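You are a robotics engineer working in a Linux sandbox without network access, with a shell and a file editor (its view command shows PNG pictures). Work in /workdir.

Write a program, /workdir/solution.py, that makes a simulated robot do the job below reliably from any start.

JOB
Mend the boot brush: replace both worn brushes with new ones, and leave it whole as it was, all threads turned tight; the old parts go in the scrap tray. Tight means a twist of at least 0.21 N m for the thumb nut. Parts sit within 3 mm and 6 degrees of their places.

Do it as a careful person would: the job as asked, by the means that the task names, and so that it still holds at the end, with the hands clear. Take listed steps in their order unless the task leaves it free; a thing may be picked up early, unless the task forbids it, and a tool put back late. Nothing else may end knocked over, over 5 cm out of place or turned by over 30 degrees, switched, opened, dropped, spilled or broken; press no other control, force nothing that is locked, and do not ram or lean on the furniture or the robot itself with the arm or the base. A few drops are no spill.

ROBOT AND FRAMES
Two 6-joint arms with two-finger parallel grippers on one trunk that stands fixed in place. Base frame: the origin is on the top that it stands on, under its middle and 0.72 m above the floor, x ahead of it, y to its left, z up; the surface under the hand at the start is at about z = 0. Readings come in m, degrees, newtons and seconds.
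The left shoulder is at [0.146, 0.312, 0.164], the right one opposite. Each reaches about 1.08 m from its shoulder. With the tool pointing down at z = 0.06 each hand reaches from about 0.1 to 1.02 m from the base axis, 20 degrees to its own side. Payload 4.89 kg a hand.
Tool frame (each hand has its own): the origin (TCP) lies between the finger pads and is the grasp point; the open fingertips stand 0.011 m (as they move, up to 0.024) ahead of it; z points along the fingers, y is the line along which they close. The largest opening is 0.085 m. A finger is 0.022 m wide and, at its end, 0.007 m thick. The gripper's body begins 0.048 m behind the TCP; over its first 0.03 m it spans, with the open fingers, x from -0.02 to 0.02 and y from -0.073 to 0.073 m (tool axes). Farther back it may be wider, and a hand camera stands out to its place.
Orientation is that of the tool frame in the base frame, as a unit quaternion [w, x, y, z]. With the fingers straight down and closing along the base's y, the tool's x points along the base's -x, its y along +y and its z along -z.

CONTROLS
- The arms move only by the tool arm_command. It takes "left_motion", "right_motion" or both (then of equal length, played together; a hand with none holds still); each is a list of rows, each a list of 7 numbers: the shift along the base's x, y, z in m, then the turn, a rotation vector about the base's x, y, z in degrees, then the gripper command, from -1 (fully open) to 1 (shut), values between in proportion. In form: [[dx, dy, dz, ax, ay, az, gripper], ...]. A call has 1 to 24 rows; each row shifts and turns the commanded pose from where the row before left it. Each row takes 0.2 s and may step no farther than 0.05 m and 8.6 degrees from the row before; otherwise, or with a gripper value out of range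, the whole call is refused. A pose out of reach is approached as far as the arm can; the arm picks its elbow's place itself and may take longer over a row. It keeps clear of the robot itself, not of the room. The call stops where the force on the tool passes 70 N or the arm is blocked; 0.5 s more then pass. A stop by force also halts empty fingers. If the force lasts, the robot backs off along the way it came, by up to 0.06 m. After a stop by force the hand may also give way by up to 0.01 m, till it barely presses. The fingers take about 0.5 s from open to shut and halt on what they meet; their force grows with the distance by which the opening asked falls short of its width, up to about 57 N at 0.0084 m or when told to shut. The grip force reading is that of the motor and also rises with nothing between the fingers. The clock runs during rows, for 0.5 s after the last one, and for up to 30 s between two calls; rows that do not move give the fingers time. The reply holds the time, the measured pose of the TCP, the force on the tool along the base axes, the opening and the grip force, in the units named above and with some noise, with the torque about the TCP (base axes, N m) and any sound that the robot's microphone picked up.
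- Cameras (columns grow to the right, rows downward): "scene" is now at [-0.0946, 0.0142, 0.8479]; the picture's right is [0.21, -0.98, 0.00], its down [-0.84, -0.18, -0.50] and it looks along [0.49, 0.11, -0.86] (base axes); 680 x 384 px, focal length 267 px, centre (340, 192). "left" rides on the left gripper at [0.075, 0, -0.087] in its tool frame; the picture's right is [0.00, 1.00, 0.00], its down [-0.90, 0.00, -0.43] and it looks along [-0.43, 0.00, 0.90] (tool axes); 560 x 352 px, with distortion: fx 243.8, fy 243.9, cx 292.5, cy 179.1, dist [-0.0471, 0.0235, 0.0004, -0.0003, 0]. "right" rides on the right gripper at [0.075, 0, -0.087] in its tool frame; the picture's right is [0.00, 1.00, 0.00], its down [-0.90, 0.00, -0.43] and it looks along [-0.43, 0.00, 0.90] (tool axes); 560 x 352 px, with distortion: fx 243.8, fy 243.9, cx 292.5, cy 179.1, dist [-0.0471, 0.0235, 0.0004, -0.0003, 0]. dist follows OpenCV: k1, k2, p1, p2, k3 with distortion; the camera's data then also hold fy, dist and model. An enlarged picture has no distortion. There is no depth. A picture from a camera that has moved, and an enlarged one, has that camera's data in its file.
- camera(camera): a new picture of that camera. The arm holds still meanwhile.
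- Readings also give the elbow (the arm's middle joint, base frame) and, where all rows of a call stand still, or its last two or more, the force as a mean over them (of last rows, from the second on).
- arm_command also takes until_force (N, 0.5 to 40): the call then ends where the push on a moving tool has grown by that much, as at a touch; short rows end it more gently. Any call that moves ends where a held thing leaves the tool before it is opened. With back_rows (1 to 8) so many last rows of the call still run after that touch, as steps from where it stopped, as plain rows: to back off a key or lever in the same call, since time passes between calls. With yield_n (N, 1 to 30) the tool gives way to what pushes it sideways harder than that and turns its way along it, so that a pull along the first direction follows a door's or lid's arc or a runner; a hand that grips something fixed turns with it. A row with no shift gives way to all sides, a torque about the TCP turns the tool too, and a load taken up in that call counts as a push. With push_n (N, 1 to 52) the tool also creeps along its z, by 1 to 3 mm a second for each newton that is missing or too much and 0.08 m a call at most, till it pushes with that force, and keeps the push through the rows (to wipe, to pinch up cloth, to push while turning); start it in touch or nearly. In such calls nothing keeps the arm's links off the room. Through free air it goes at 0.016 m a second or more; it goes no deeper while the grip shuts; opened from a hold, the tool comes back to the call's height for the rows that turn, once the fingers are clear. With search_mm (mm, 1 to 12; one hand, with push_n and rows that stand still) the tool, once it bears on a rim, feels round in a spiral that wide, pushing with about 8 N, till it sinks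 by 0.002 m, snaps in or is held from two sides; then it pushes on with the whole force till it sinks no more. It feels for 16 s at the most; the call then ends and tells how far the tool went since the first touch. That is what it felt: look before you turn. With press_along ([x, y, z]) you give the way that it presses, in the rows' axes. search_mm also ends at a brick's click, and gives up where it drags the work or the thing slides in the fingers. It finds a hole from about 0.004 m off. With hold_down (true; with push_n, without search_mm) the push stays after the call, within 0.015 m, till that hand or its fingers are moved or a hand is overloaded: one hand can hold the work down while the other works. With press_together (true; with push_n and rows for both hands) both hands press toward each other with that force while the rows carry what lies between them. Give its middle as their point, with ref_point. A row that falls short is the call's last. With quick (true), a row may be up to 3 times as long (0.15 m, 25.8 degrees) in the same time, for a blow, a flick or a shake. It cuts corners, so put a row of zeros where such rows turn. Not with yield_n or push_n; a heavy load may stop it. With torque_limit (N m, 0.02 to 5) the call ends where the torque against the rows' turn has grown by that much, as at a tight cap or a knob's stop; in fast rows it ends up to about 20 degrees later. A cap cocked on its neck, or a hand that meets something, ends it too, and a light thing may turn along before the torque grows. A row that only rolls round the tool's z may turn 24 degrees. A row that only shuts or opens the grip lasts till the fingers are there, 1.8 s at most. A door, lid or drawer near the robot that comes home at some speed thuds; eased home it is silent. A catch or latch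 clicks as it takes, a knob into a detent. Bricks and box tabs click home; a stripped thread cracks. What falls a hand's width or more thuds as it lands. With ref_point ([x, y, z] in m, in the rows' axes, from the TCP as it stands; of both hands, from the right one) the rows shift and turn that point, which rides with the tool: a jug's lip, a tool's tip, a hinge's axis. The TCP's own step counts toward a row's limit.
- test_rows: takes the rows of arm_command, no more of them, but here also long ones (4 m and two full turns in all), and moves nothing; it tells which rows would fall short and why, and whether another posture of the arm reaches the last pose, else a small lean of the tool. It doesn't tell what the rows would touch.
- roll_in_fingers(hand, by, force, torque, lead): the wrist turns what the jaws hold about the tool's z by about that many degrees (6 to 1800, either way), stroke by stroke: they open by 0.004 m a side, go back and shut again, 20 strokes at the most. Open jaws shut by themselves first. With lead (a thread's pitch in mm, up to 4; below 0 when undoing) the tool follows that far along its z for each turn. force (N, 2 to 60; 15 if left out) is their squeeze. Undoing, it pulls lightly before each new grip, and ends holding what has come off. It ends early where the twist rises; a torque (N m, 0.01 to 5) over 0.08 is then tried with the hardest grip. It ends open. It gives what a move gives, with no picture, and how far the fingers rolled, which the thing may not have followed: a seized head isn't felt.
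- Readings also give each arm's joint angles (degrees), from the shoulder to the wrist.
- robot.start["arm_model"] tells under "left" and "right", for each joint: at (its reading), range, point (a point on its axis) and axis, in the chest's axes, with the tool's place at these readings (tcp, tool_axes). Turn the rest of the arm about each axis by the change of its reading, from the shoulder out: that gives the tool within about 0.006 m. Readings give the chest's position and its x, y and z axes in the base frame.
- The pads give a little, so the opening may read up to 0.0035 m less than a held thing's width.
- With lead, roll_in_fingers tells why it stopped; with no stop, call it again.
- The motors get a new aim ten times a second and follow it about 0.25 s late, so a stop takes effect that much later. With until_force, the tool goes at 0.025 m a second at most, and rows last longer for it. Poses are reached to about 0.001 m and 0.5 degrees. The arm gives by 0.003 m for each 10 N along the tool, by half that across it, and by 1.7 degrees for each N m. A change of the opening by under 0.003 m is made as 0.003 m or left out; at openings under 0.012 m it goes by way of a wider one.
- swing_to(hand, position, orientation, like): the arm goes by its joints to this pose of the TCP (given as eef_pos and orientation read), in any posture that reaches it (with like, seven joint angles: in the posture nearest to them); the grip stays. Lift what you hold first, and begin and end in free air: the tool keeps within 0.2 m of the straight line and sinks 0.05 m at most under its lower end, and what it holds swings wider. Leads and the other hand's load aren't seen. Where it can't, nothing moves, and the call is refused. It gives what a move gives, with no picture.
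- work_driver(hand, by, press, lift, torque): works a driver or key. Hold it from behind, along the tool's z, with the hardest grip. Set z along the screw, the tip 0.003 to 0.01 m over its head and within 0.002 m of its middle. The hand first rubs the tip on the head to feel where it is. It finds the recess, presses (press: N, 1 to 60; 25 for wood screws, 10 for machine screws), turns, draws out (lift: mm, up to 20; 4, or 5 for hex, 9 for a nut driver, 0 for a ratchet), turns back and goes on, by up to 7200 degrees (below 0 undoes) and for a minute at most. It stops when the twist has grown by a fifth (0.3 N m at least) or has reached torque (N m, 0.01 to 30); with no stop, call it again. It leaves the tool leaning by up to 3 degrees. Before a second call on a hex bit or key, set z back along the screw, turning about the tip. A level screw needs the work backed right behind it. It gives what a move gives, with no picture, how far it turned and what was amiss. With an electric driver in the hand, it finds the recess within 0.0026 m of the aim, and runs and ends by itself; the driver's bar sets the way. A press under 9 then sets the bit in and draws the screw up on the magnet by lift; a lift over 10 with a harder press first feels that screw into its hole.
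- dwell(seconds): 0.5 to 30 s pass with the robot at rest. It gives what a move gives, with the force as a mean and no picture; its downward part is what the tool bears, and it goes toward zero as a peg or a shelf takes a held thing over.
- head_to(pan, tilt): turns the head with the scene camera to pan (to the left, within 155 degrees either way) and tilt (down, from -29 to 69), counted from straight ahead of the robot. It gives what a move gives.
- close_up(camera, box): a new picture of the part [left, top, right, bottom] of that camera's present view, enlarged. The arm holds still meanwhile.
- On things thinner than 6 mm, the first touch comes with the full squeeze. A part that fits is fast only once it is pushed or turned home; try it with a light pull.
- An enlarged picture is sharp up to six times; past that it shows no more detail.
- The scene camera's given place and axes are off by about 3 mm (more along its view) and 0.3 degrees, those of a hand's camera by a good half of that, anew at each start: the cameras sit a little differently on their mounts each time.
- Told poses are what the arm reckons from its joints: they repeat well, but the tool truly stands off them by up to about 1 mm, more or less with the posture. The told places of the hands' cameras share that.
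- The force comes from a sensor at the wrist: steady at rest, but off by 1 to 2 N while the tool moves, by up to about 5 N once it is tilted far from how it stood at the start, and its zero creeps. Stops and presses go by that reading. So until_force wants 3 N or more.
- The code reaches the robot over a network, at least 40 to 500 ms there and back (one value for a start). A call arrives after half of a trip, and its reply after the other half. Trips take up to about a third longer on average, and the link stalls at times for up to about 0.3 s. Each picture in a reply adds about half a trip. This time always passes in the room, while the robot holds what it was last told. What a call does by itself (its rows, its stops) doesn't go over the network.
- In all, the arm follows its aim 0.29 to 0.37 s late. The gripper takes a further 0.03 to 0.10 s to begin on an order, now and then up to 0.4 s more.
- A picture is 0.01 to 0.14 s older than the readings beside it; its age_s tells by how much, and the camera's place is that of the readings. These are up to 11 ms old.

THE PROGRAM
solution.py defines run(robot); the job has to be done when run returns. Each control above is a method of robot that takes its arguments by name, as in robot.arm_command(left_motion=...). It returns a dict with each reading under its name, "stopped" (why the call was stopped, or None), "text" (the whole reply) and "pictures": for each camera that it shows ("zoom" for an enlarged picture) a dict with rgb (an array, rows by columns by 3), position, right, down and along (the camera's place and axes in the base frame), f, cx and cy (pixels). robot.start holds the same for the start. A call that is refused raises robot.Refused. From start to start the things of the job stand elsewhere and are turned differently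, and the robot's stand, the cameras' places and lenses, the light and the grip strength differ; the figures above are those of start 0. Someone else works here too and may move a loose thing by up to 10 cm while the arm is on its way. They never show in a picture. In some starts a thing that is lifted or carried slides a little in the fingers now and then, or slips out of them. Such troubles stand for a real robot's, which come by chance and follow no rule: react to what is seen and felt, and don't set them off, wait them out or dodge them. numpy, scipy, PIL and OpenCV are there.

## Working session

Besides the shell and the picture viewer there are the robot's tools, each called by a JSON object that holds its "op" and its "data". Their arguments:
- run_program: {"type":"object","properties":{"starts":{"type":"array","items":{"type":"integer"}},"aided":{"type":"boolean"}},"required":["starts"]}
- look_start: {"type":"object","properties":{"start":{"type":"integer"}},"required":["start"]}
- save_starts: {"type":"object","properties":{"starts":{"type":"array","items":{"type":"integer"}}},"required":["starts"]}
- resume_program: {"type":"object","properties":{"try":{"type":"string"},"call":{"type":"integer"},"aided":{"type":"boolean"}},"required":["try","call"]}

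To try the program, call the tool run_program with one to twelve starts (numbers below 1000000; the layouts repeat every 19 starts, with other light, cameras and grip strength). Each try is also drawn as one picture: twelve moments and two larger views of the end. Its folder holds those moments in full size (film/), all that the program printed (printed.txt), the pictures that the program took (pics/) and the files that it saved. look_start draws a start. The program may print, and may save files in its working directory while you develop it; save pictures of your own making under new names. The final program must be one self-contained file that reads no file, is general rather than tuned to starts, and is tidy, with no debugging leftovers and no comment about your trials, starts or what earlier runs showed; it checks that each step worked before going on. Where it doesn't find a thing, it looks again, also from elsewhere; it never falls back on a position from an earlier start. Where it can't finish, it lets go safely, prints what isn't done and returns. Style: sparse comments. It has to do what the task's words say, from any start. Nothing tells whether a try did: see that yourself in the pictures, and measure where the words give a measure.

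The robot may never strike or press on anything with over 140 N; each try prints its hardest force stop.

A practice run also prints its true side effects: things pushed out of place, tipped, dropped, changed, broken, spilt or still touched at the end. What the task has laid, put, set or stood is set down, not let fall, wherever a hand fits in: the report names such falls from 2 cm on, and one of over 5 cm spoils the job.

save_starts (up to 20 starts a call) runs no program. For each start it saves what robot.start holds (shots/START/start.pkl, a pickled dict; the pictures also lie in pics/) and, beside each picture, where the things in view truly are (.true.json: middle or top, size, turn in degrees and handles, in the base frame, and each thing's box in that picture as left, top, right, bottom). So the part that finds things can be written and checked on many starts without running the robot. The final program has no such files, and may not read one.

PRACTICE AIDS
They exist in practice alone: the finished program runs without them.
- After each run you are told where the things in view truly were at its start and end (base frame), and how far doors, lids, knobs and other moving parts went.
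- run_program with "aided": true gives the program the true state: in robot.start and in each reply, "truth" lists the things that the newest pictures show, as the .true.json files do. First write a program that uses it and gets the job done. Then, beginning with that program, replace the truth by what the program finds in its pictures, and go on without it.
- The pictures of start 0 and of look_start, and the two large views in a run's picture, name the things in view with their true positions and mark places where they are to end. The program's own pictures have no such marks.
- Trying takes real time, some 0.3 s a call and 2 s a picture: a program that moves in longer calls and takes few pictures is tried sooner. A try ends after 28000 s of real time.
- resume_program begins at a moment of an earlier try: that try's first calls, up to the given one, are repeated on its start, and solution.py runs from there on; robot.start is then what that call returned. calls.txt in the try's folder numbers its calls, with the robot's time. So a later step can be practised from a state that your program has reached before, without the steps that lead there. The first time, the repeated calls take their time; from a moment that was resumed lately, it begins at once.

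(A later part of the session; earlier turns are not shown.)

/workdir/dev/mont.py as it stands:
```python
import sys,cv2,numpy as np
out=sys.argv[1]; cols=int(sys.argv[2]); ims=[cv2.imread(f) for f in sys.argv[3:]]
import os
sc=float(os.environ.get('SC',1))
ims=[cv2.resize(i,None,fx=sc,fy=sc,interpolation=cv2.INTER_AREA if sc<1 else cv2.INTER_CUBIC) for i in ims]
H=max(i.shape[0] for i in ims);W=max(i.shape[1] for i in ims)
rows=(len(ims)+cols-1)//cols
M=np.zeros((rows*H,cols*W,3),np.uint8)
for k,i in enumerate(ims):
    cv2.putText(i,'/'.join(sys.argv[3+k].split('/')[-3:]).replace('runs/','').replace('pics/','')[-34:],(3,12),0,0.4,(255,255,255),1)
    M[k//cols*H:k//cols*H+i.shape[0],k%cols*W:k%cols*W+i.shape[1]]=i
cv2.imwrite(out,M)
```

View /workdir/pics/m3.png

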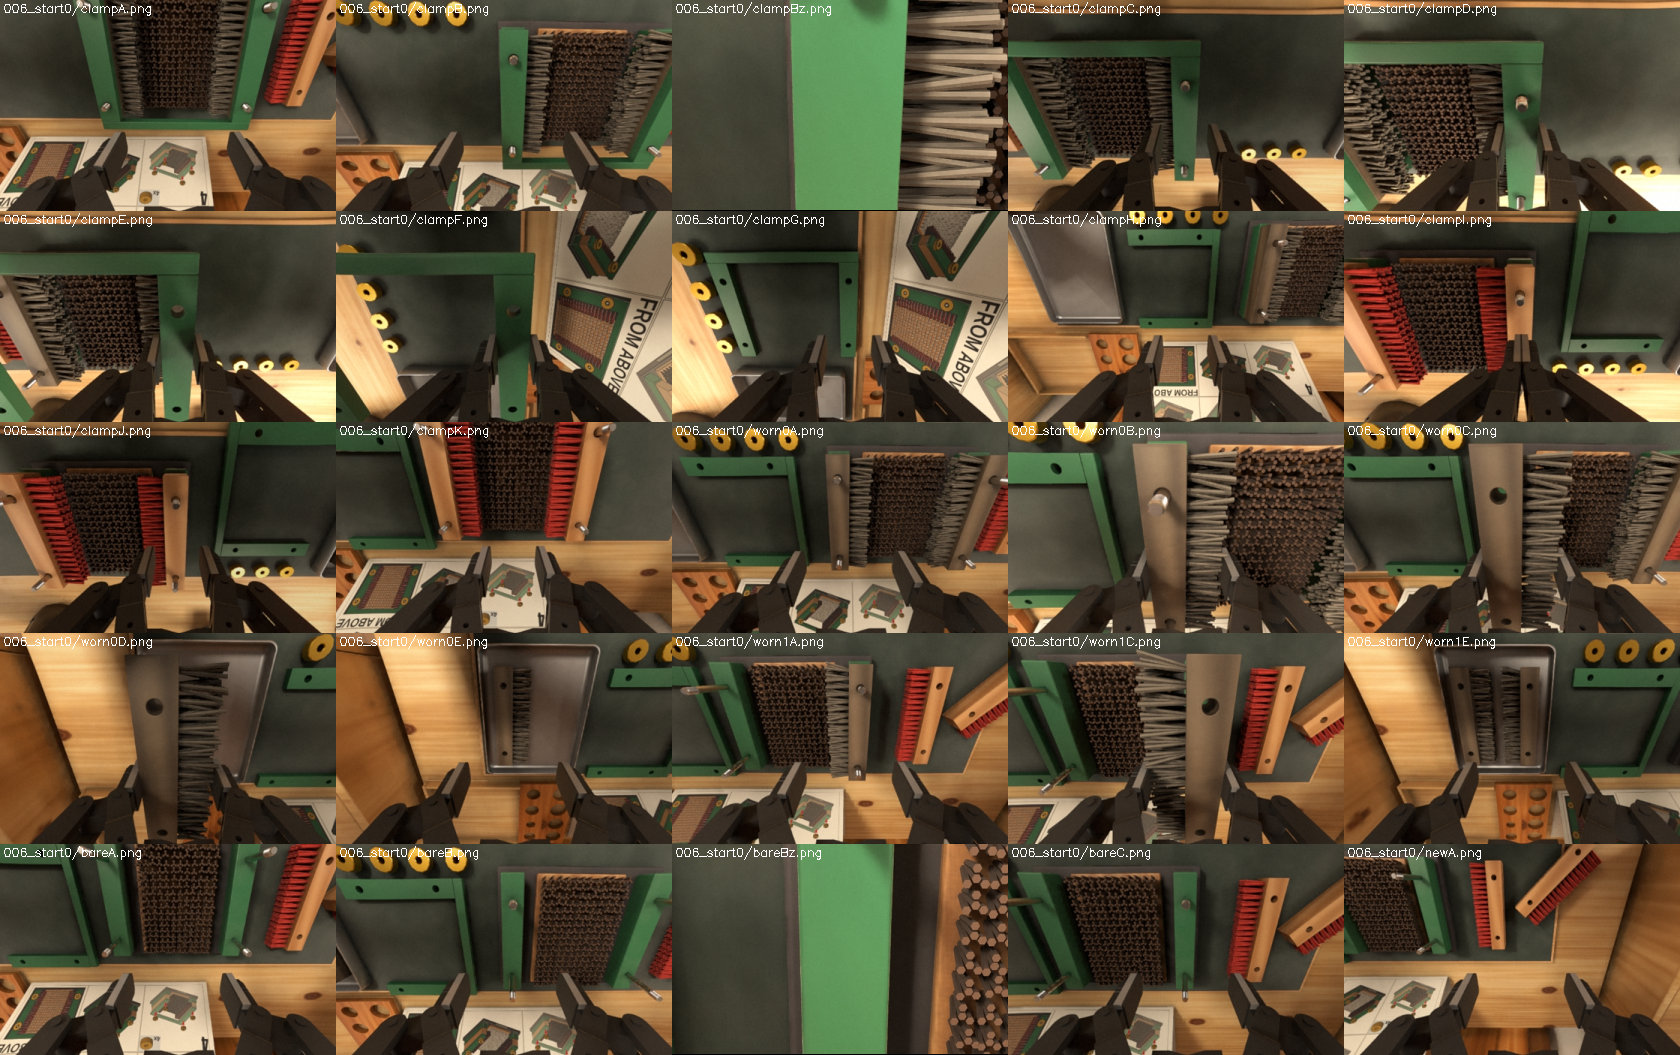

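View /workdir/pics/m4.png

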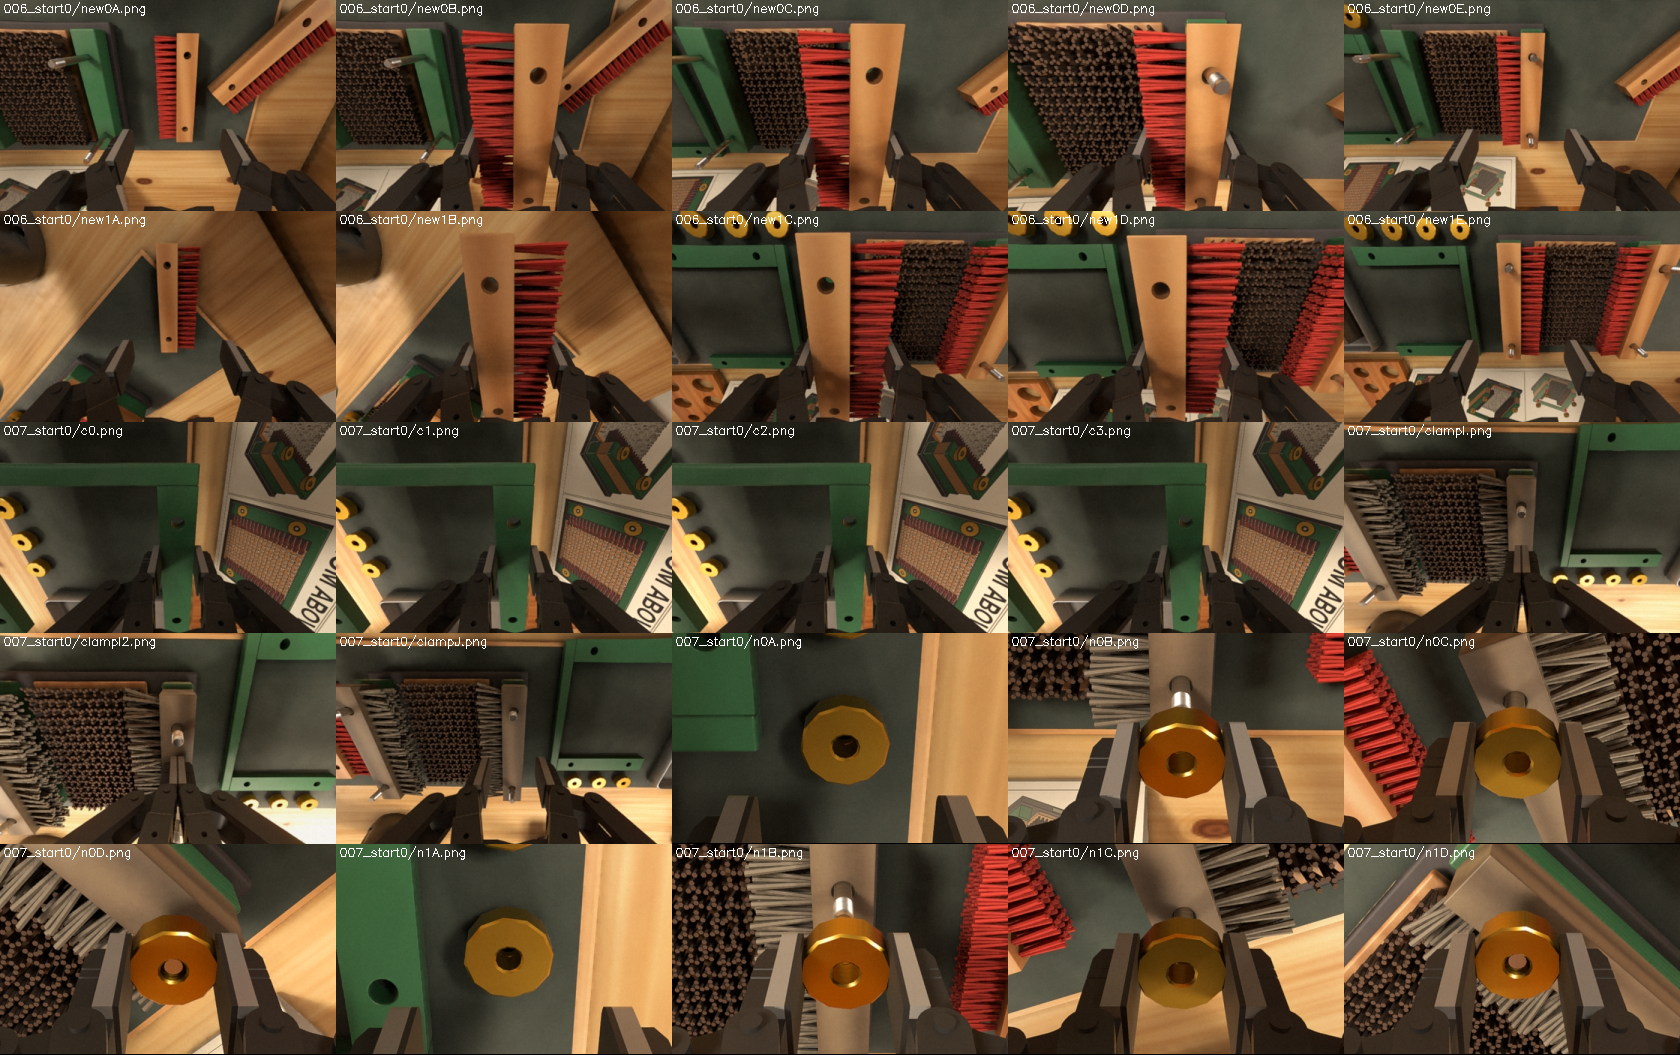

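```bash
cd /workdir && ls runs/010_start17 && SC=1 python3 dev/mont.py pics/m5.png 2 runs/010_start17/{side0.085,side0.066,side0.04,front}.png; python3 - <<'E'
import pickle,glob,numpy as np
from scipy.spatial.transform import Rotation as Rot
np.set_printoptions(precision=4,suppress=True)
p,t,l=pickle.load(open('runs/008_start12/s0.pkl','rb'))
print({k:(v if k!='rgb' else v.shape) for k,v in p.items()}); print(l)
t=t['things'] if isinstance(t,dict) else t
for x in t: print(x)
p,t,l=pickle.load(open('runs/009_start5/n0.pkl','rb'))
print({k:(v if k!='rgb' else v.shape) for k,v in p.items()})
for d in sorted(glob.glob('runs/00[89]_start*')):
    C=[];P=[]
    for f in glob.glob(d+'/*.pkl'):
        p,t,l=pickle.load(open(f,'rb')); q=l['left_orientation']; R=Rot.from_quat([q[1],q[2],q[3],q[0]]).as_matrix()
        C.append(Rot.from_matrix(R.T@np.c_[p['right'],p['down'],p['along']]).as_euler('ZXY',degrees=True)); P.append(R.T@(np.array(p['position'])-l['left_eef_pos']))
    p,t,l=pickle.load(open(d+'/s0.pkl','rb'))
    print(d,np.mean(C,0),np.mean(P,0),p['f'],p['cx'],p['cy'],p.get('dist'))
E
```

```text
calls.txt
film
film.png
pics
printed.txt
solution.py
{'position': array([0.36  , 0.4015, 0.5007]), 'right': array([0.0023, 1.    , 0.0021]), 'down': array([ 0.9829, -0.0026,  0.1838]), 'along': array([ 0.1838,  0.0017, -0.9829]), 'f': 243.8, 'cx': 292.5, 'cy': 179.1, 'fy': 243.9, 'dist': array([-0.0471,  0.0235,  0.0004, -0.0003,  0.    ]), 'model': 'radial', 'age_s': 0.047, 'rgb': (352, 560, 3)}
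{}
{'name': 'boot brush frame', 'centre': [0.37, 0.21, 0.063], 'size': [0.236, 0.2, 0.107], 'yaw': -90.0, 'tilt': 0, 'foot_top_z': [0.009, 0.116]}
{'name': 'new brush', 'centre': [0.355, 0.583, 0.024], 'size': [0.056, 0.17, 0.034], 'yaw': 14.0, 'tilt': 5, 'foot_top_z': [-0.001, 0.049]}
{'name': 'new brush', 'centre': [0.363, 0.415, 0.026], 'size': [0.056, 0.17, 0.034], 'yaw': 116.0, 'tilt': 0, 'foot_top_z': [0.009, 0.043]}
{'name': 'clamp frame', 'centre': [0.377, 0.21, 0.097], 'size': [0.22, 0.184, 0.012], 'yaw': -90.0, 'tilt': 0, 'foot_top_z': [0.091, 0.103]}
{'name': 'thumb nut', 'centre': [0.312, 0.306, 0.111], 'size': [0.03, 0.029, 0.016], 'yaw': -90.0, 'tilt': 0, 'foot_top_z': [0.103, 0.119]}
{'name': 'thumb nut', 'centre': [0.428, 0.306, 0.111], 'size': [0.03, 0.029, 0.016], 'yaw': -90.0, 'tilt': 0, 'foot_top_z': [0.103, 0.119]}
{'name': 'thumb nut', 'centre': [0.312, 0.114, 0.111], 'size': [0.03, 0.029, 0.016], 'yaw': -90.0, 'tilt': 0, 'foot_top_z': [0.103, 0.119]}
{'name': 'thumb nut', 'centre': [0.428, 0.114, 0.111], 'size': [0.03, 0.029, 0.016], 'yaw': -90.0, 'tilt': 0, 'foot_top_z': [0.103, 0.119]}
{'name': 'worn brush', 'centre': [0.37, 0.292, 0.074], 'size': [0.056, 0.17, 0.034], 'yaw': -90.0, 'tilt': 0, 'foot_top_z': [0.057, 0.091]}
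{'name': 'worn brush', 'centre': [0.37, 0.128, 0.074], 'size': [0.056, 0.17, 0.034], 'yaw': 90.0, 'tilt': 0, 'foot_top_z': [0.057, 0.091]}
{'name': 'scrub scrap', 'top': [0.37, -0.27, 0.013], 'size': [0.174, 0.224], 'yaw': -90.0}
{'position': array([0.3064, 0.3042, 0.2379]), 'right': array([-0.0013,  1.    , -0.0012]), 'down': array([0.9029, 0.0017, 0.4298]), 'along': array([ 0.4298, -0.0006, -0.9029]), 'f': 830.5, 'cx': 281.6, 'cy': 551.9, 'age_s': 0.027, 'rgb': (350, 560, 3)}[ WARN:0@0.007] global loadsave.cpp:275 findDecoder imread_('runs/010_start17/side0.085.png'): can't open/read file: check file path/integrity
[ WARN:0@0.007] global loadsave.cpp:275 findDecoder imread_('runs/010_start17/side0.066.png'): can't open/read file: check file path/integrity
[ WARN:0@0.007] global loadsave.cpp:275 findDecoder imread_('runs/010_start17/side0.04.png'): can't open/read file: check file path/integrity
[ WARN:0@0.007] global loadsave.cpp:275 findDecoder imread_('runs/010_start17/front.png'): can't open/read file: check file path/integrity
Traceback (most recent call last):
  File "/workdir/dev/mont.py", line 5, in <module>
    ims=[cv2.resize(i,None,fx=sc,fy=sc,interpolation=cv2.INTER_AREA if sc<1 else cv2.INTER_CUBIC) for i in ims]
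         ~~~~~~~~~~^^^^^^^^^^^^^^^^^^^^^^^^^^^^^^^^^^^^^^^^^^^^^^^^^^^^^^^^^^^^^^^^^^^^^^^^^^^^^^
cv2.error: OpenCV(4.12.0) /io/opencv/modules/imgproc/src/resize.cpp:4208: error: (-215:Assertion failed) !ssize.empty() in function 'resize'

Traceback (most recent call last):
  File "<stdin>", line 13, in <module>
KeyError: 'left_orientation'
```

View /workdir/pics/m5.png

```text
The path /workdir/pics/m5.png does not exist. Please provide a valid path.
```

```bash
cd /workdir && head -20 runs/010_start17/printed.txt; ls runs/010_start17/film runs/006_start0/film; python3 - <<'E'
import pickle,glob,numpy as np
for d in sorted(glob.glob('runs/00[89]_start*')):
    p,t,l=pickle.load(open(d+'/s0.pkl','rb'))
    print(d,p['position'],p['along'],p['f'],p['cx'],p['cy'],p.get('dist'))
import json
for s in range(0,19,3):
    st=pickle.load(open(f'shots/{s}/start.pkl','rb'))
    from scipy.spatial.transform import Rotation as Rot
    q=st['left_orientation']; R=Rot.from_quat([q[1],q[2],q[3],q[0]]).as_matrix(); p=st['pictures']['left']
    print(s,np.round(R.T@(p['position']-np.array(st['left_eef_pos'])),4),np.round(R.T@p['along'],4),st['left_eef_pos'],st['right_eef_pos'],st['left_joint angles'])
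print(st.keys()); print(st['arm_model'])
E
```

```text
[[ 0.      1.      0.    ]
 [-0.4325  0.      0.9016]
 [ 0.9016  0.      0.4325]]
it found no way there; nothing moved
original 10.6
2 0.1 past original -6.6 mean M -0.13 True []
2 0.2 past original -2.8 mean M 0.23 True []
2 0.3 past original 1.2 mean M -0.22 True []
2 0.4 past original 3.7 mean M -0.07 True []
4 0.3 past original 3.2 mean M -0.1 True []
23 0.1 past original -5.9 mean M 0.03 True []
23 0.3 past original 12.3 mean M 0.03 True []
2 0.5 past original 6.6 mean M -0.16 True []
2 0.65 past original 12.9 mean M -0.06 True []
3 0.8 past original 43.7 mean M 0.41 False []
3 1.0 past original 43.3 mean M 0.29 False []
4 1.3 past original 67.9 mean M 0.22 False []
runs/006_start0/film:
00_0s.png
01_36s.png
02_76s.png
03_105s.png
04_145s.png
05_204s.png
06_294s.png
07_409s.png
08_564s.png
09_660s.png
10_773s.png
11_889s.png

runs/010_start17/film:
00_0s.png
01_6s.png
02_21s.png
03_30s.png
04_49s.png
05_57s.png
06_70s.png
07_76s.png
08_96s.png
09_108s.png
10_133s.png
11_137s.png
runs/008_start1 [0.3608 0.3991 0.5003] [ 0.1834 -0.002  -0.983 ] 243.8 292.5 179.1 [-0.0471  0.0235  0.0004 -0.0003  0.    ]
runs/008_start10 [0.3587 0.3994 0.5001] [ 0.181  -0.0023 -0.9835] 243.8 292.5 179.1 [-0.0471  0.0235  0.0004 -0.0003  0.    ]
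runs/008_start11 [0.361  0.4009 0.5001] [ 0.1824  0.0044 -0.9832] 243.8 292.5 179.1 [-0.0471  0.0235  0.0004 -0.0003  0.    ]
runs/008_start12 [0.36   0.4015 0.5007] [ 0.1838  0.0017 -0.9829] 243.8 292.5 179.1 [-0.0471  0.0235  0.0004 -0.0003  0.    ]
runs/008_start15 [0.3604 0.4011 0.4999] [ 0.1799  0.0058 -0.9837] 243.8 292.5 179.1 [-0.0471  0.0235  0.0004 -0.0003  0.    ]
runs/008_start16 [0.3587 0.3999 0.4999] [ 0.1825  0.0015 -0.9832] 243.8 292.5 179.1 [-0.0471  0.0235  0.0004 -0.0003  0.    ]
runs/008_start2 [0.3611 0.4006 0.5001] [ 0.1833 -0.0019 -0.983 ] 243.8 292.5 179.1 [-0.0471  0.0235  0.0004 -0.0003  0.    ]
runs/008_start3 [0.3597 0.4013 0.4999] [ 1.828e-01 -7.000e-04 -9.832e-01] 243.8 292.5 179.1 [-0.0471  0.0235  0.0004 -0.0003  0.    ]
runs/008_start4 [0.3582 0.3997 0.5   ] [ 0.1832  0.0043 -0.983 ] 243.8 292.5 179.1 [-0.0471  0.0235  0.0004 -0.0003  0.    ]
runs/008_start6 [0.3615 0.4004 0.5002] [ 0.1854 -0.0025 -0.9826] 243.8 292.5 179.1 [-0.0471  0.0235  0.0004 -0.0003  0.    ]
runs/008_start7 [0.3596 0.4009 0.4998] [ 0.1818  0.004  -0.9833] 243.8 292.5 179.1 [-0.0471  0.0235  0.0004 -0.0003  0.    ]
runs/008_start8 [0.3588 0.3988 0.4999] [ 0.1856 -0.0023 -0.9827] 243.8 292.5 179.1 [-0.0471  0.0235  0.0004 -0.0003  0.    ]
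runs/009_start13 [0.3604 0.4    0.4999] [ 0.1881  0.0031 -0.9822] 243.8 292.5 179.1 [-0.0471  0.0235  0.0004 -0.0003  0.    ]
runs/009_start14 [0.3587 0.399  0.5004] [ 1.881e-01 -2.000e-04 -9.822e-01] 243.8 292.5 179.1 [-0.0471  0.0235  0.0004 -0.0003  0.    ]
runs/009_start5 [0.3597 0.3989 0.5002] [ 1.824e-01 -6.000e-04 -9.832e-01] 243.8 292.5 179.1 [-0.0471  0.0235  0.0004 -0.0003  0.    ]
runs/009_start9 [0.3614 0.3996 0.5001] [ 1.843e-01  4.000e-04 -9.829e-01] 243.8 292.5 179.1 [-0.0471  0.0235  0.0004 -0.0003  0.    ]
0 [ 0.0757  0.0008 -0.0873] [-4.307e-01  3.000e-04  9.025e-01] [0.4498, 0.561, 0.3256] [0.5614, 0.015, 0.3122] [-38.8, -13.6, 0.0, 105.0, 91.4, 90.0, -38.8]
3 [ 0.0752  0.0014 -0.0872] [-4.292e-01  2.000e-04  9.032e-01] [0.4698, 0.5778, 0.2775] [0.4735, 0.038, 0.2739] [-38.8, -9.3, 0.0, 108.7, 99.4, 90.0, -38.8]
6 [ 0.0735 -0.0001 -0.0869] [-4.304e-01 -6.000e-04  9.026e-01] [0.4832, 0.4649, 0.2993] [0.5608, 0.0151, 0.3035] [-24.4, -11.7, 0.0, 107.4, 95.7, 90.0, -24.5]
9 [ 0.0735 -0.0002 -0.0873] [-0.4317  0.      0.902 ] [0.4043, 0.4877, 0.3617] [0.3857, 0.0448, 0.3391] [-33.7, -22.8, 0.0, 105.7, 82.8, 89.9, -33.6]
12 [ 0.0747  0.0014 -0.0871] [-4.314e-01  7.000e-04  9.021e-01] [0.5716, 0.561, 0.3428] [0.4742, -0.0025, 0.3429] [-30.0, 2.9, 0.0, 87.7, 90.6, 90.0, -30.0]
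15 [ 0.0742  0.0009 -0.0869] [-0.4297  0.0018  0.903 ] [0.5031, 0.5091, 0.3472] [0.3843, 0.0582, 0.3358] [-28.6, -8.2, 0.0, 97.6, 89.4, 90.0, -28.6]
18 [ 0.0762  0.0007 -0.0874] [-0.4295 -0.0019  0.9031] [0.4659, 0.6066, 0.3751] [0.4745, -0.0097, 0.2778] [-42.2, -8.7, 0.0, 93.8, 85.1, 90.0, -42.2]
dict_keys(['stopped', 'text', 'time_s', 'left_eef_pos', 'left_orientation', 'left_force', 'left_moment', 'left_opening', 'left_grip_force', 'left_joint angles', 'left_elbow', 'right_eef_pos', 'right_orientation', 'right_force', 'right_moment', 'right_opening', 'right_grip_force', 'right_joint angles', 'right_elbow', 'chest position', 'chest axes', 'head pan, tilt', 'pictures', 'arm_model'])
{'left': {'at': [-42.16, -8.7, 0.01, 93.84, 85.11, 89.98, -42.16], 'range': [[-170.0, 170.0], [-95.0, 112.0], [0.0, 0.0], [2.0, 164.0], [-66.0, 273.0], [-170.0, 170.0], [-175.0, 175.0]], 'point': [[0.06, 0.42, 0.0], [0.1526, 0.3177, 0.0], [0.1526, 0.3177, 0.0], [0.017, 0.3716, 0.4201], [0.3065, 0.6338, 0.4534], [0.3918, 0.5397, 0.4534], [0.4659, 0.6068, 0.3533]], 'axis': [[0.0, 0.0, -1.0], [-0.6712, 0.7412, 0.0], [0.0, 0.0, 0.0], [-0.6712, 0.7412, 0.0], [0.6712, -0.7412, 0.0], [0.7412, 0.6712, -0.0006], [0.0002, 0.0006, 1.0]], 'slides': [False, False, False, False, False, False, False], 'tcp': [0.4659, 0.6067, 0.2113], 'tool_axes': [[-1.0, -0.0001, 0.0002], [-0.0001, 1.0, -0.0006], [-0.0002, -0.0006, -1.0]]}, 'right': {'at': [31.45, 10.96, 0.0, 88.02, 98.92, 90.06, 31.49], 'range': [[-170.0, 170.0], [-95.0, 112.0], [0.0, 0.0], [2.0, 164.0], [-66.0, 273.0], [-170.0, 170.0], [-175.0, 175.0]], 'point': [[0.06, -0.42, 0.0], [-0.012, -0.3023, 0.0], [-0.012, -0.3023, 0.0], [0.1253, -0.3718, 0.4173], [0.4556, -0.1698, 0.3561], [0.3893, -0.0615, 0.3561], [0.4746, -0.0094, 0.2559]], 'axis': [[0.0, 0.0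, 1.0], [-0.5218, 0.8531, 0.0], [0.0, 0.0, 0.0], [-0.5218, 0.8531, 0.0], [0.5218, -0.8531, 0.0], [-0.8531, -0.5218, 0.0011], [-0.0005, -0.0014, -1.0]], 'slides': [False, False, False, False, False, False, False], 'tcp': [0.4745, -0.0096, 0.1139], 'tool_axes': [[-1.0, 0.0006, 0.0004], [0.0006, 1.0, -0.0014], [-0.0005, -0.0014, -1.0]]}}
```

View /workdir/runs/006_start0/film.png

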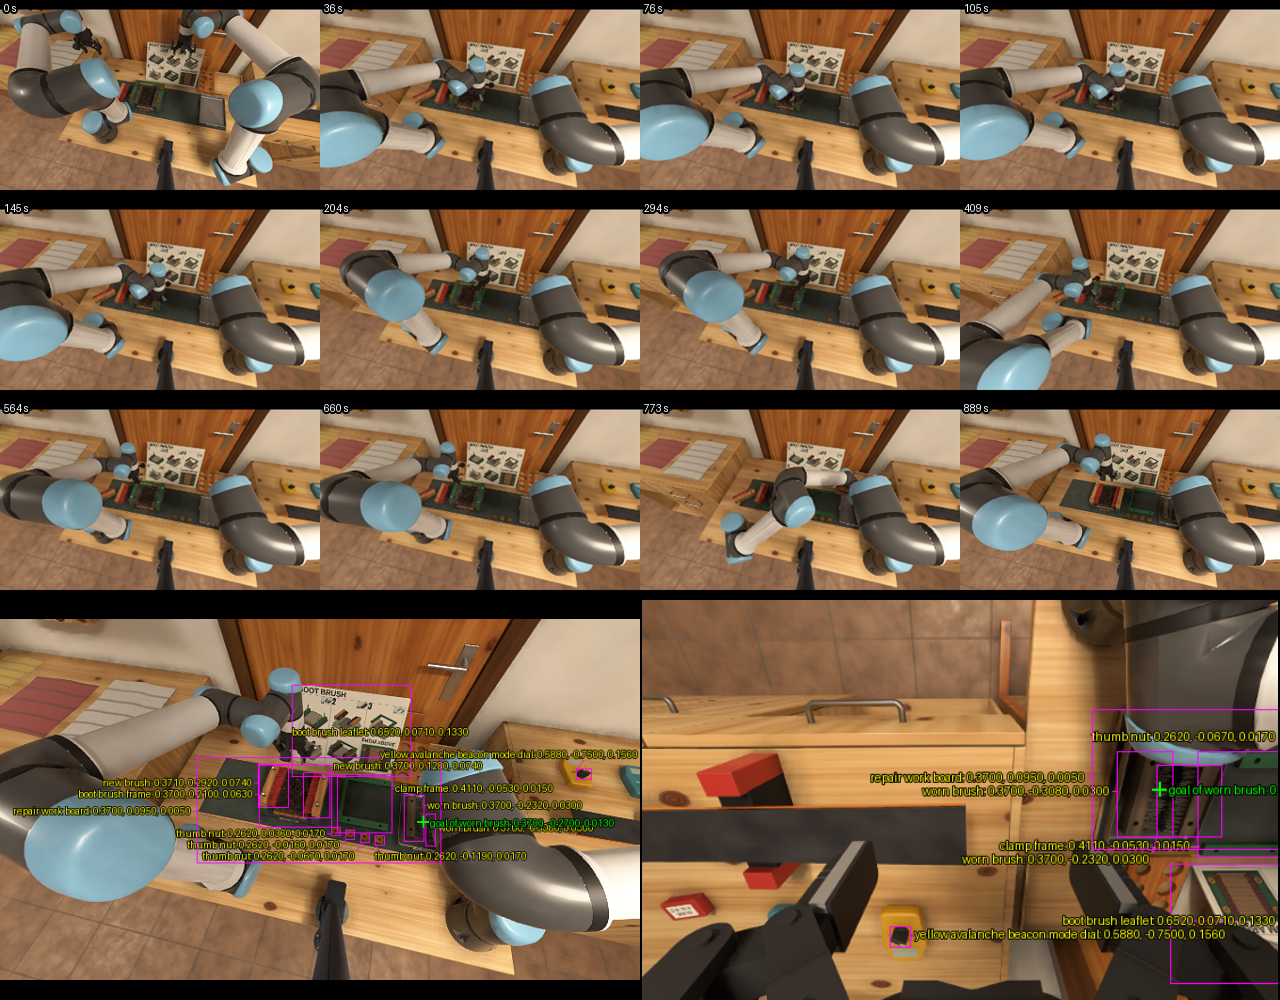

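```bash
mkdir -p /workdir/dev && cd /workdir && cat > dev/stats.py <<'E'
import pickle,glob,numpy as np,cv2
np.set_printoptions(precision=3,suppress=True,linewidth=200)
def load(f):
    d=pickle.load(open(f,'rb')); t=d[1]; t=t['things'] if isinstance(t,dict) else t
    return d[0],t
def proj(p,X):
    A=np.c_[p['right'],p['down'],p['along']]; c=(X-p['position'])@A
    K=np.array([[p['f'],0,p['cx']],[0,p['f'],p['cy']],[0,0,1]])
    return cv2.projectPoints(c,np.zeros(3),np.zeros(3),K,np.array(p.get('dist',np.zeros(5)),float))[0][:,0]
S={}
rng=np.random.default_rng(0)
def add(name,p,X):
    uv=proj(p,X).round().astype(int); im=cv2.GaussianBlur(p['rgb'],(0,0),1.2)
    ok=(uv[:,0]>2)&(uv[:,0]<557)&(uv[:,1]>2)&(uv[:,1]<205)
    if ok.any(): S.setdefault(name,[]).append(im[uv[ok,1],uv[ok,0]])
def rect(c,yaw,x0,x1,y0,y1,z,n=80):
    a=np.radians(yaw); R=np.array([[np.cos(a),-np.sin(a),0],[np.sin(a),np.cos(a),0],[0,0,1]])
    return np.c_[rng.uniform(x0,x1,n),rng.uniform(y0,y1,n),np.full(n,z)]@R.T+c
for f in sorted(glob.glob('runs/00[6789]_start*/*.pkl')):
    p,t=load(f); n=f.split('/')[-1][:-4]
    if t is None: continue
    for x in t:
        if x['name']=='new brush' and n in('s0','f0','b0','b1','newA','new0A','new1A'):
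            add('red',p,rect(x['centre'],x['yaw'],0.005,0.02,-.07,.07,0.015)); add('wood',p,rect(x['centre'],x['yaw'],-0.022,-0.006,-.045,.045,0.017))
        if x['name']=='worn brush' and n in('worn0A','worn1A','worn0E','worn1E','clampH','worn0C','worn1C','worn0D') and x['tilt']<2:
            add('grey',p,rect(x['centre'],x['yaw'],0.005,0.02,-.07,.07,0.015)); add('wornwood',p,rect(x['centre'],x['yaw'],-0.022,-0.006,-.045,.045,0.017))
        if x['name']=='clamp frame' and n in('s0','s1','f0','clampG','clampH','clampE','clampF','c0'):
            for s in(-1,1): add('green',p,rect(x['centre'],x['yaw'],s*.096-.008,s*.096+.008,-.035,.025,0.006))
        if x['name']=='thumb nut' and (n in('s0','s1','f0','n0','mat0','clampG','clampH') or n.startswith('cal')):
            a=rng.uniform(0,6.28,20); add('brass',p,np.c_[.0095*np.cos(a),.0095*np.sin(a),np.full(20,.008)]+x['centre'])
    if n=='s1':
        add('mat',p,rect([0.37,-0.04,0.009],0,-.13,.13,-.12,.12,0)); add('tray',p,rect([0.37,-0.27,0.013],0,-.09,.09,-.07,.07,0)); add('bench',p,rect([0.15,-0.04,0],0,-.06,.06,-.2,.3,0))
    if n=='f0': add('bed',p,rect([0.37,0.21,0.05],0,-.07,.07,-.04,.04,0))
    if n=='s0': add('mat',p,rect([0.37,0.04,0.009],0,-.13,.13,-.04,.02,0)); add('bench',p,rect([0.4,0.67,0],0,-.2,.2,-.02,.03,0))
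for k,v in S.items():
    v=np.concatenate(v).astype(np.float32); h=cv2.cvtColor(v[None]/255,cv2.COLOR_RGB2HSV)[0]; h[:,0]=(h[:,0]+60)%360-60
    print(f'{k:9s}',len(v),'H',np.percentile(h[:,0],[1,10,50,90,99]).round(),'S',np.percentile(h[:,1],[1,10,50,90,99]).round(2),'V',np.percentile(h[:,2],[1,10,50,90,99]).round(2))
E
python3 dev/stats.py; grep -h "shut\|open=" runs/007_start0/printed.txt | head -20
```

```text
green     7901 H [ 88. 111. 124. 133. 136.] S [0.26 0.33 0.36 0.41 0.44] V [0.27 0.34 0.42 0.53 0.62]
brass     3522 H [30. 33. 36. 43. 60.] S [0.19 0.65 0.77 0.84 0.91] V [0.36 0.45 0.61 0.93 1.  ]
grey      620 H [23. 28. 31. 33. 34.] S [0.31 0.32 0.36 0.48 0.61] V [0.07 0.13 0.26 0.41 0.48]
wornwood  651 H [27. 28. 29. 30. 31.] S [0.42 0.44 0.46 0.49 0.52] V [0.22 0.26 0.41 0.53 0.59]
red       7082 H [ 2.  3.  5.  9. 21.] S [0.63 0.72 0.77 0.83 0.9 ] V [0.16 0.29 0.45 0.63 0.83]
wood      7010 H [23. 25. 26. 28. 35.] S [0.45 0.52 0.58 0.63 0.66] V [0.54 0.65 0.82 0.95 1.  ]
bed       1280 H [15. 19. 22. 25. 28.] S [0.34 0.4  0.5  0.66 0.77] V [0.06 0.11 0.17 0.24 0.3 ]
mat       2560 H [ 33.  40.  60. 116. 131.] S [0.08 0.11 0.2  0.58 0.83] V [0.11 0.16 0.25 0.42 0.79]
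bench     2007 H [14. 27. 31. 48. 60.] S [0.05 0.26 0.51 0.61 0.72] V [0.39 0.55 0.83 1.   1.  ]
tray      1280 H [ 7. 16. 22. 29. 34.] S [0.05 0.1  0.19 0.28 0.34] V [0.25 0.31 0.45 0.67 0.86]
[705.1|9] shut: p=[0.3928 0.114  0.1154] rv=[  -0.     -0.   -179.54] j=-154.3 F=[-0.7, 0.0, 0.8] M=[0.1, -0.26, 0.03] open=0.0282 gf=56.6
[707.1|12] lifted: p=[0.3928 0.1136 0.1555] rv=[  -0.36    0.54 -179.54] j=-154.1 F=[-0.3, 0.0, -2.6] M=[-0.22, -0.05, -0.03] open=0.0282 gf=56.5
[712.4|18] carried: p=[ 0.4914 -0.035   0.1596] rv=[ -0.25   0.25 -90.08] j=-56.0 F=[0.2, -0.1, -2.8] M=[-0.01, -0.19, -0.03] open=0.0282 gf=57.1
[716.1|23] set: p=[ 0.4917 -0.0351  0.0332] rv=[ -0.13   0.13 -89.68] j=-55.5 F=[-0.2, 0.3, -1.2] M=[-0.03, -0.24, -0.01] open=0.0282 gf=56.6
[720.0|28] shut 0.0338 0.01: p=[ 0.4917 -0.035   0.0335] rv=[ -0.13   0.   -89.68] j=-55.6 F=[0.3, 0.1, 0.4] M=[-0.04, -0.19, -0.01] open=0.0282 gf=56.6
[722.7|31] lifted: p=[ 0.4916 -0.0347  0.1205] rv=[ -0.13  -0.13 -89.68] j=-55.6 F=[-0.2, 0.1, -2.6] M=[-0.02, -0.24, -0.03] open=0.0282 gf=56.8
[727.3|37] set: p=[ 0.4922 -0.0351  0.0338] rv=[ -0.13  -0.13 -89.68] j=-55.6 F=[-0.6, 0.0, -1.4] M=[-0.03, -0.3, 0.0] open=0.0282 gf=56.3
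[731.2|41] shut 0.0338 0.045: p=[ 0.491  -0.0353  0.0341] rv=[ -0.13  -0.25 -89.68] j=-55.5 F=[-0.1, -0.8, 1.8] M=[0.32, -0.06, 0.02] open=0.0282 gf=56.5
[732.6|43] lifted: p=[ 0.4916 -0.0351  0.1199] rv=[  0.13  -0.38 -89.68] j=-55.5 F=[0.2, 0.0, -1.6] M=[0.02, -0.18, -0.03] open=0.0282 gf=56.7
[736.9|49] set: p=[ 0.4916 -0.0352  0.0344] rv=[ -0.51  -0.13 -89.68] j=-55.7 F=[-0.5, 0.2, -2.0] M=[-0.01, -0.29, 0.0] open=0.0282 gf=56.3
[740.8|54] shut 0.0358 0.01: p=[ 0.4916 -0.0351  0.0356] rv=[ -0.25   0.25 -89.68] j=-55.6 F=[0.4, 0.3, 0.0] M=[-0.21, -0.25, 0.04] open=0.0282 gf=57.1
[743.5|58] lifted: p=[ 0.4914 -0.0349  0.12  ] rv=[ -0.25   0.13 -89.68] j=-55.6 F=[0.7, 0.1, -2.4] M=[-0.04, -0.09, -0.04] open=0.0282 gf=56.4
[748.0|64] set: p=[ 0.4917 -0.0344  0.0359] rv=[ -0.38   0.13 -89.68] j=-55.6 F=[-0.2, -0.2, -2.2] M=[0.03, -0.23, -0.01] open=0.0282 gf=56.6
[752.1|69] shut 0.0358 0.045: p=[ 0.4918 -0.0346  0.0361] rv=[ -0.25  -0.13 -89.68] j=-55.6 F=[0.4, -0.5, 0.5] M=[0.08, 0.37, -0.02] open=0.0282 gf=56.6
[753.5|71] lifted: p=[ 0.4918 -0.035   0.1198] rv=[  0.    -0.13 -89.68] j=-55.5 F=[0.4, 0.7, -2.0] M=[-0.1, -0.15, -0.02] open=0.0282 gf=56.8
[757.7|76] set: p=[ 0.4916 -0.035   0.036 ] rv=[ -0.25  -0.13 -89.68] j=-55.6 F=[0.2, -0.1, -1.6] M=[-0.02, -0.16, -0.02] open=0.0282 gf=57.1
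[772.4|93] in: p=[0.3928 0.1139 0.1151] rv=[  -0.18    0.36 -179.54] j=-154.1 F=[0.6, 0.0, 1.1] M=[-0.04, 0.01, -0.02] open=0.0 gf=42.3
[788.3|110] nut: p=[0.263  0.0358 0.0371] rv=[-0.13 -0.25 90.32] j=134.6 F=[1.0, -0.8, 6.9] M=[0.03, -0.06, 0.0] open=0.0285 gf=56.6
[799.7|128] on: p=[0.4276 0.3063 0.1401] rv=[ -0.16   0.   160.08] j=156.9 F=[1.0, 0.6, -2.2] M=[-0.02, -0.06, 0.0] open=0.0285 gf=56.8
[801.3|131] push: p=[0.4276 0.3063 0.1401] rv=[ -0.16   0.   160.08] j=156.9 F=[-0.2, 0.4, 0.4] M=[-0.04, -0.04, 0.0] open=0.0285 gf=56.8
```

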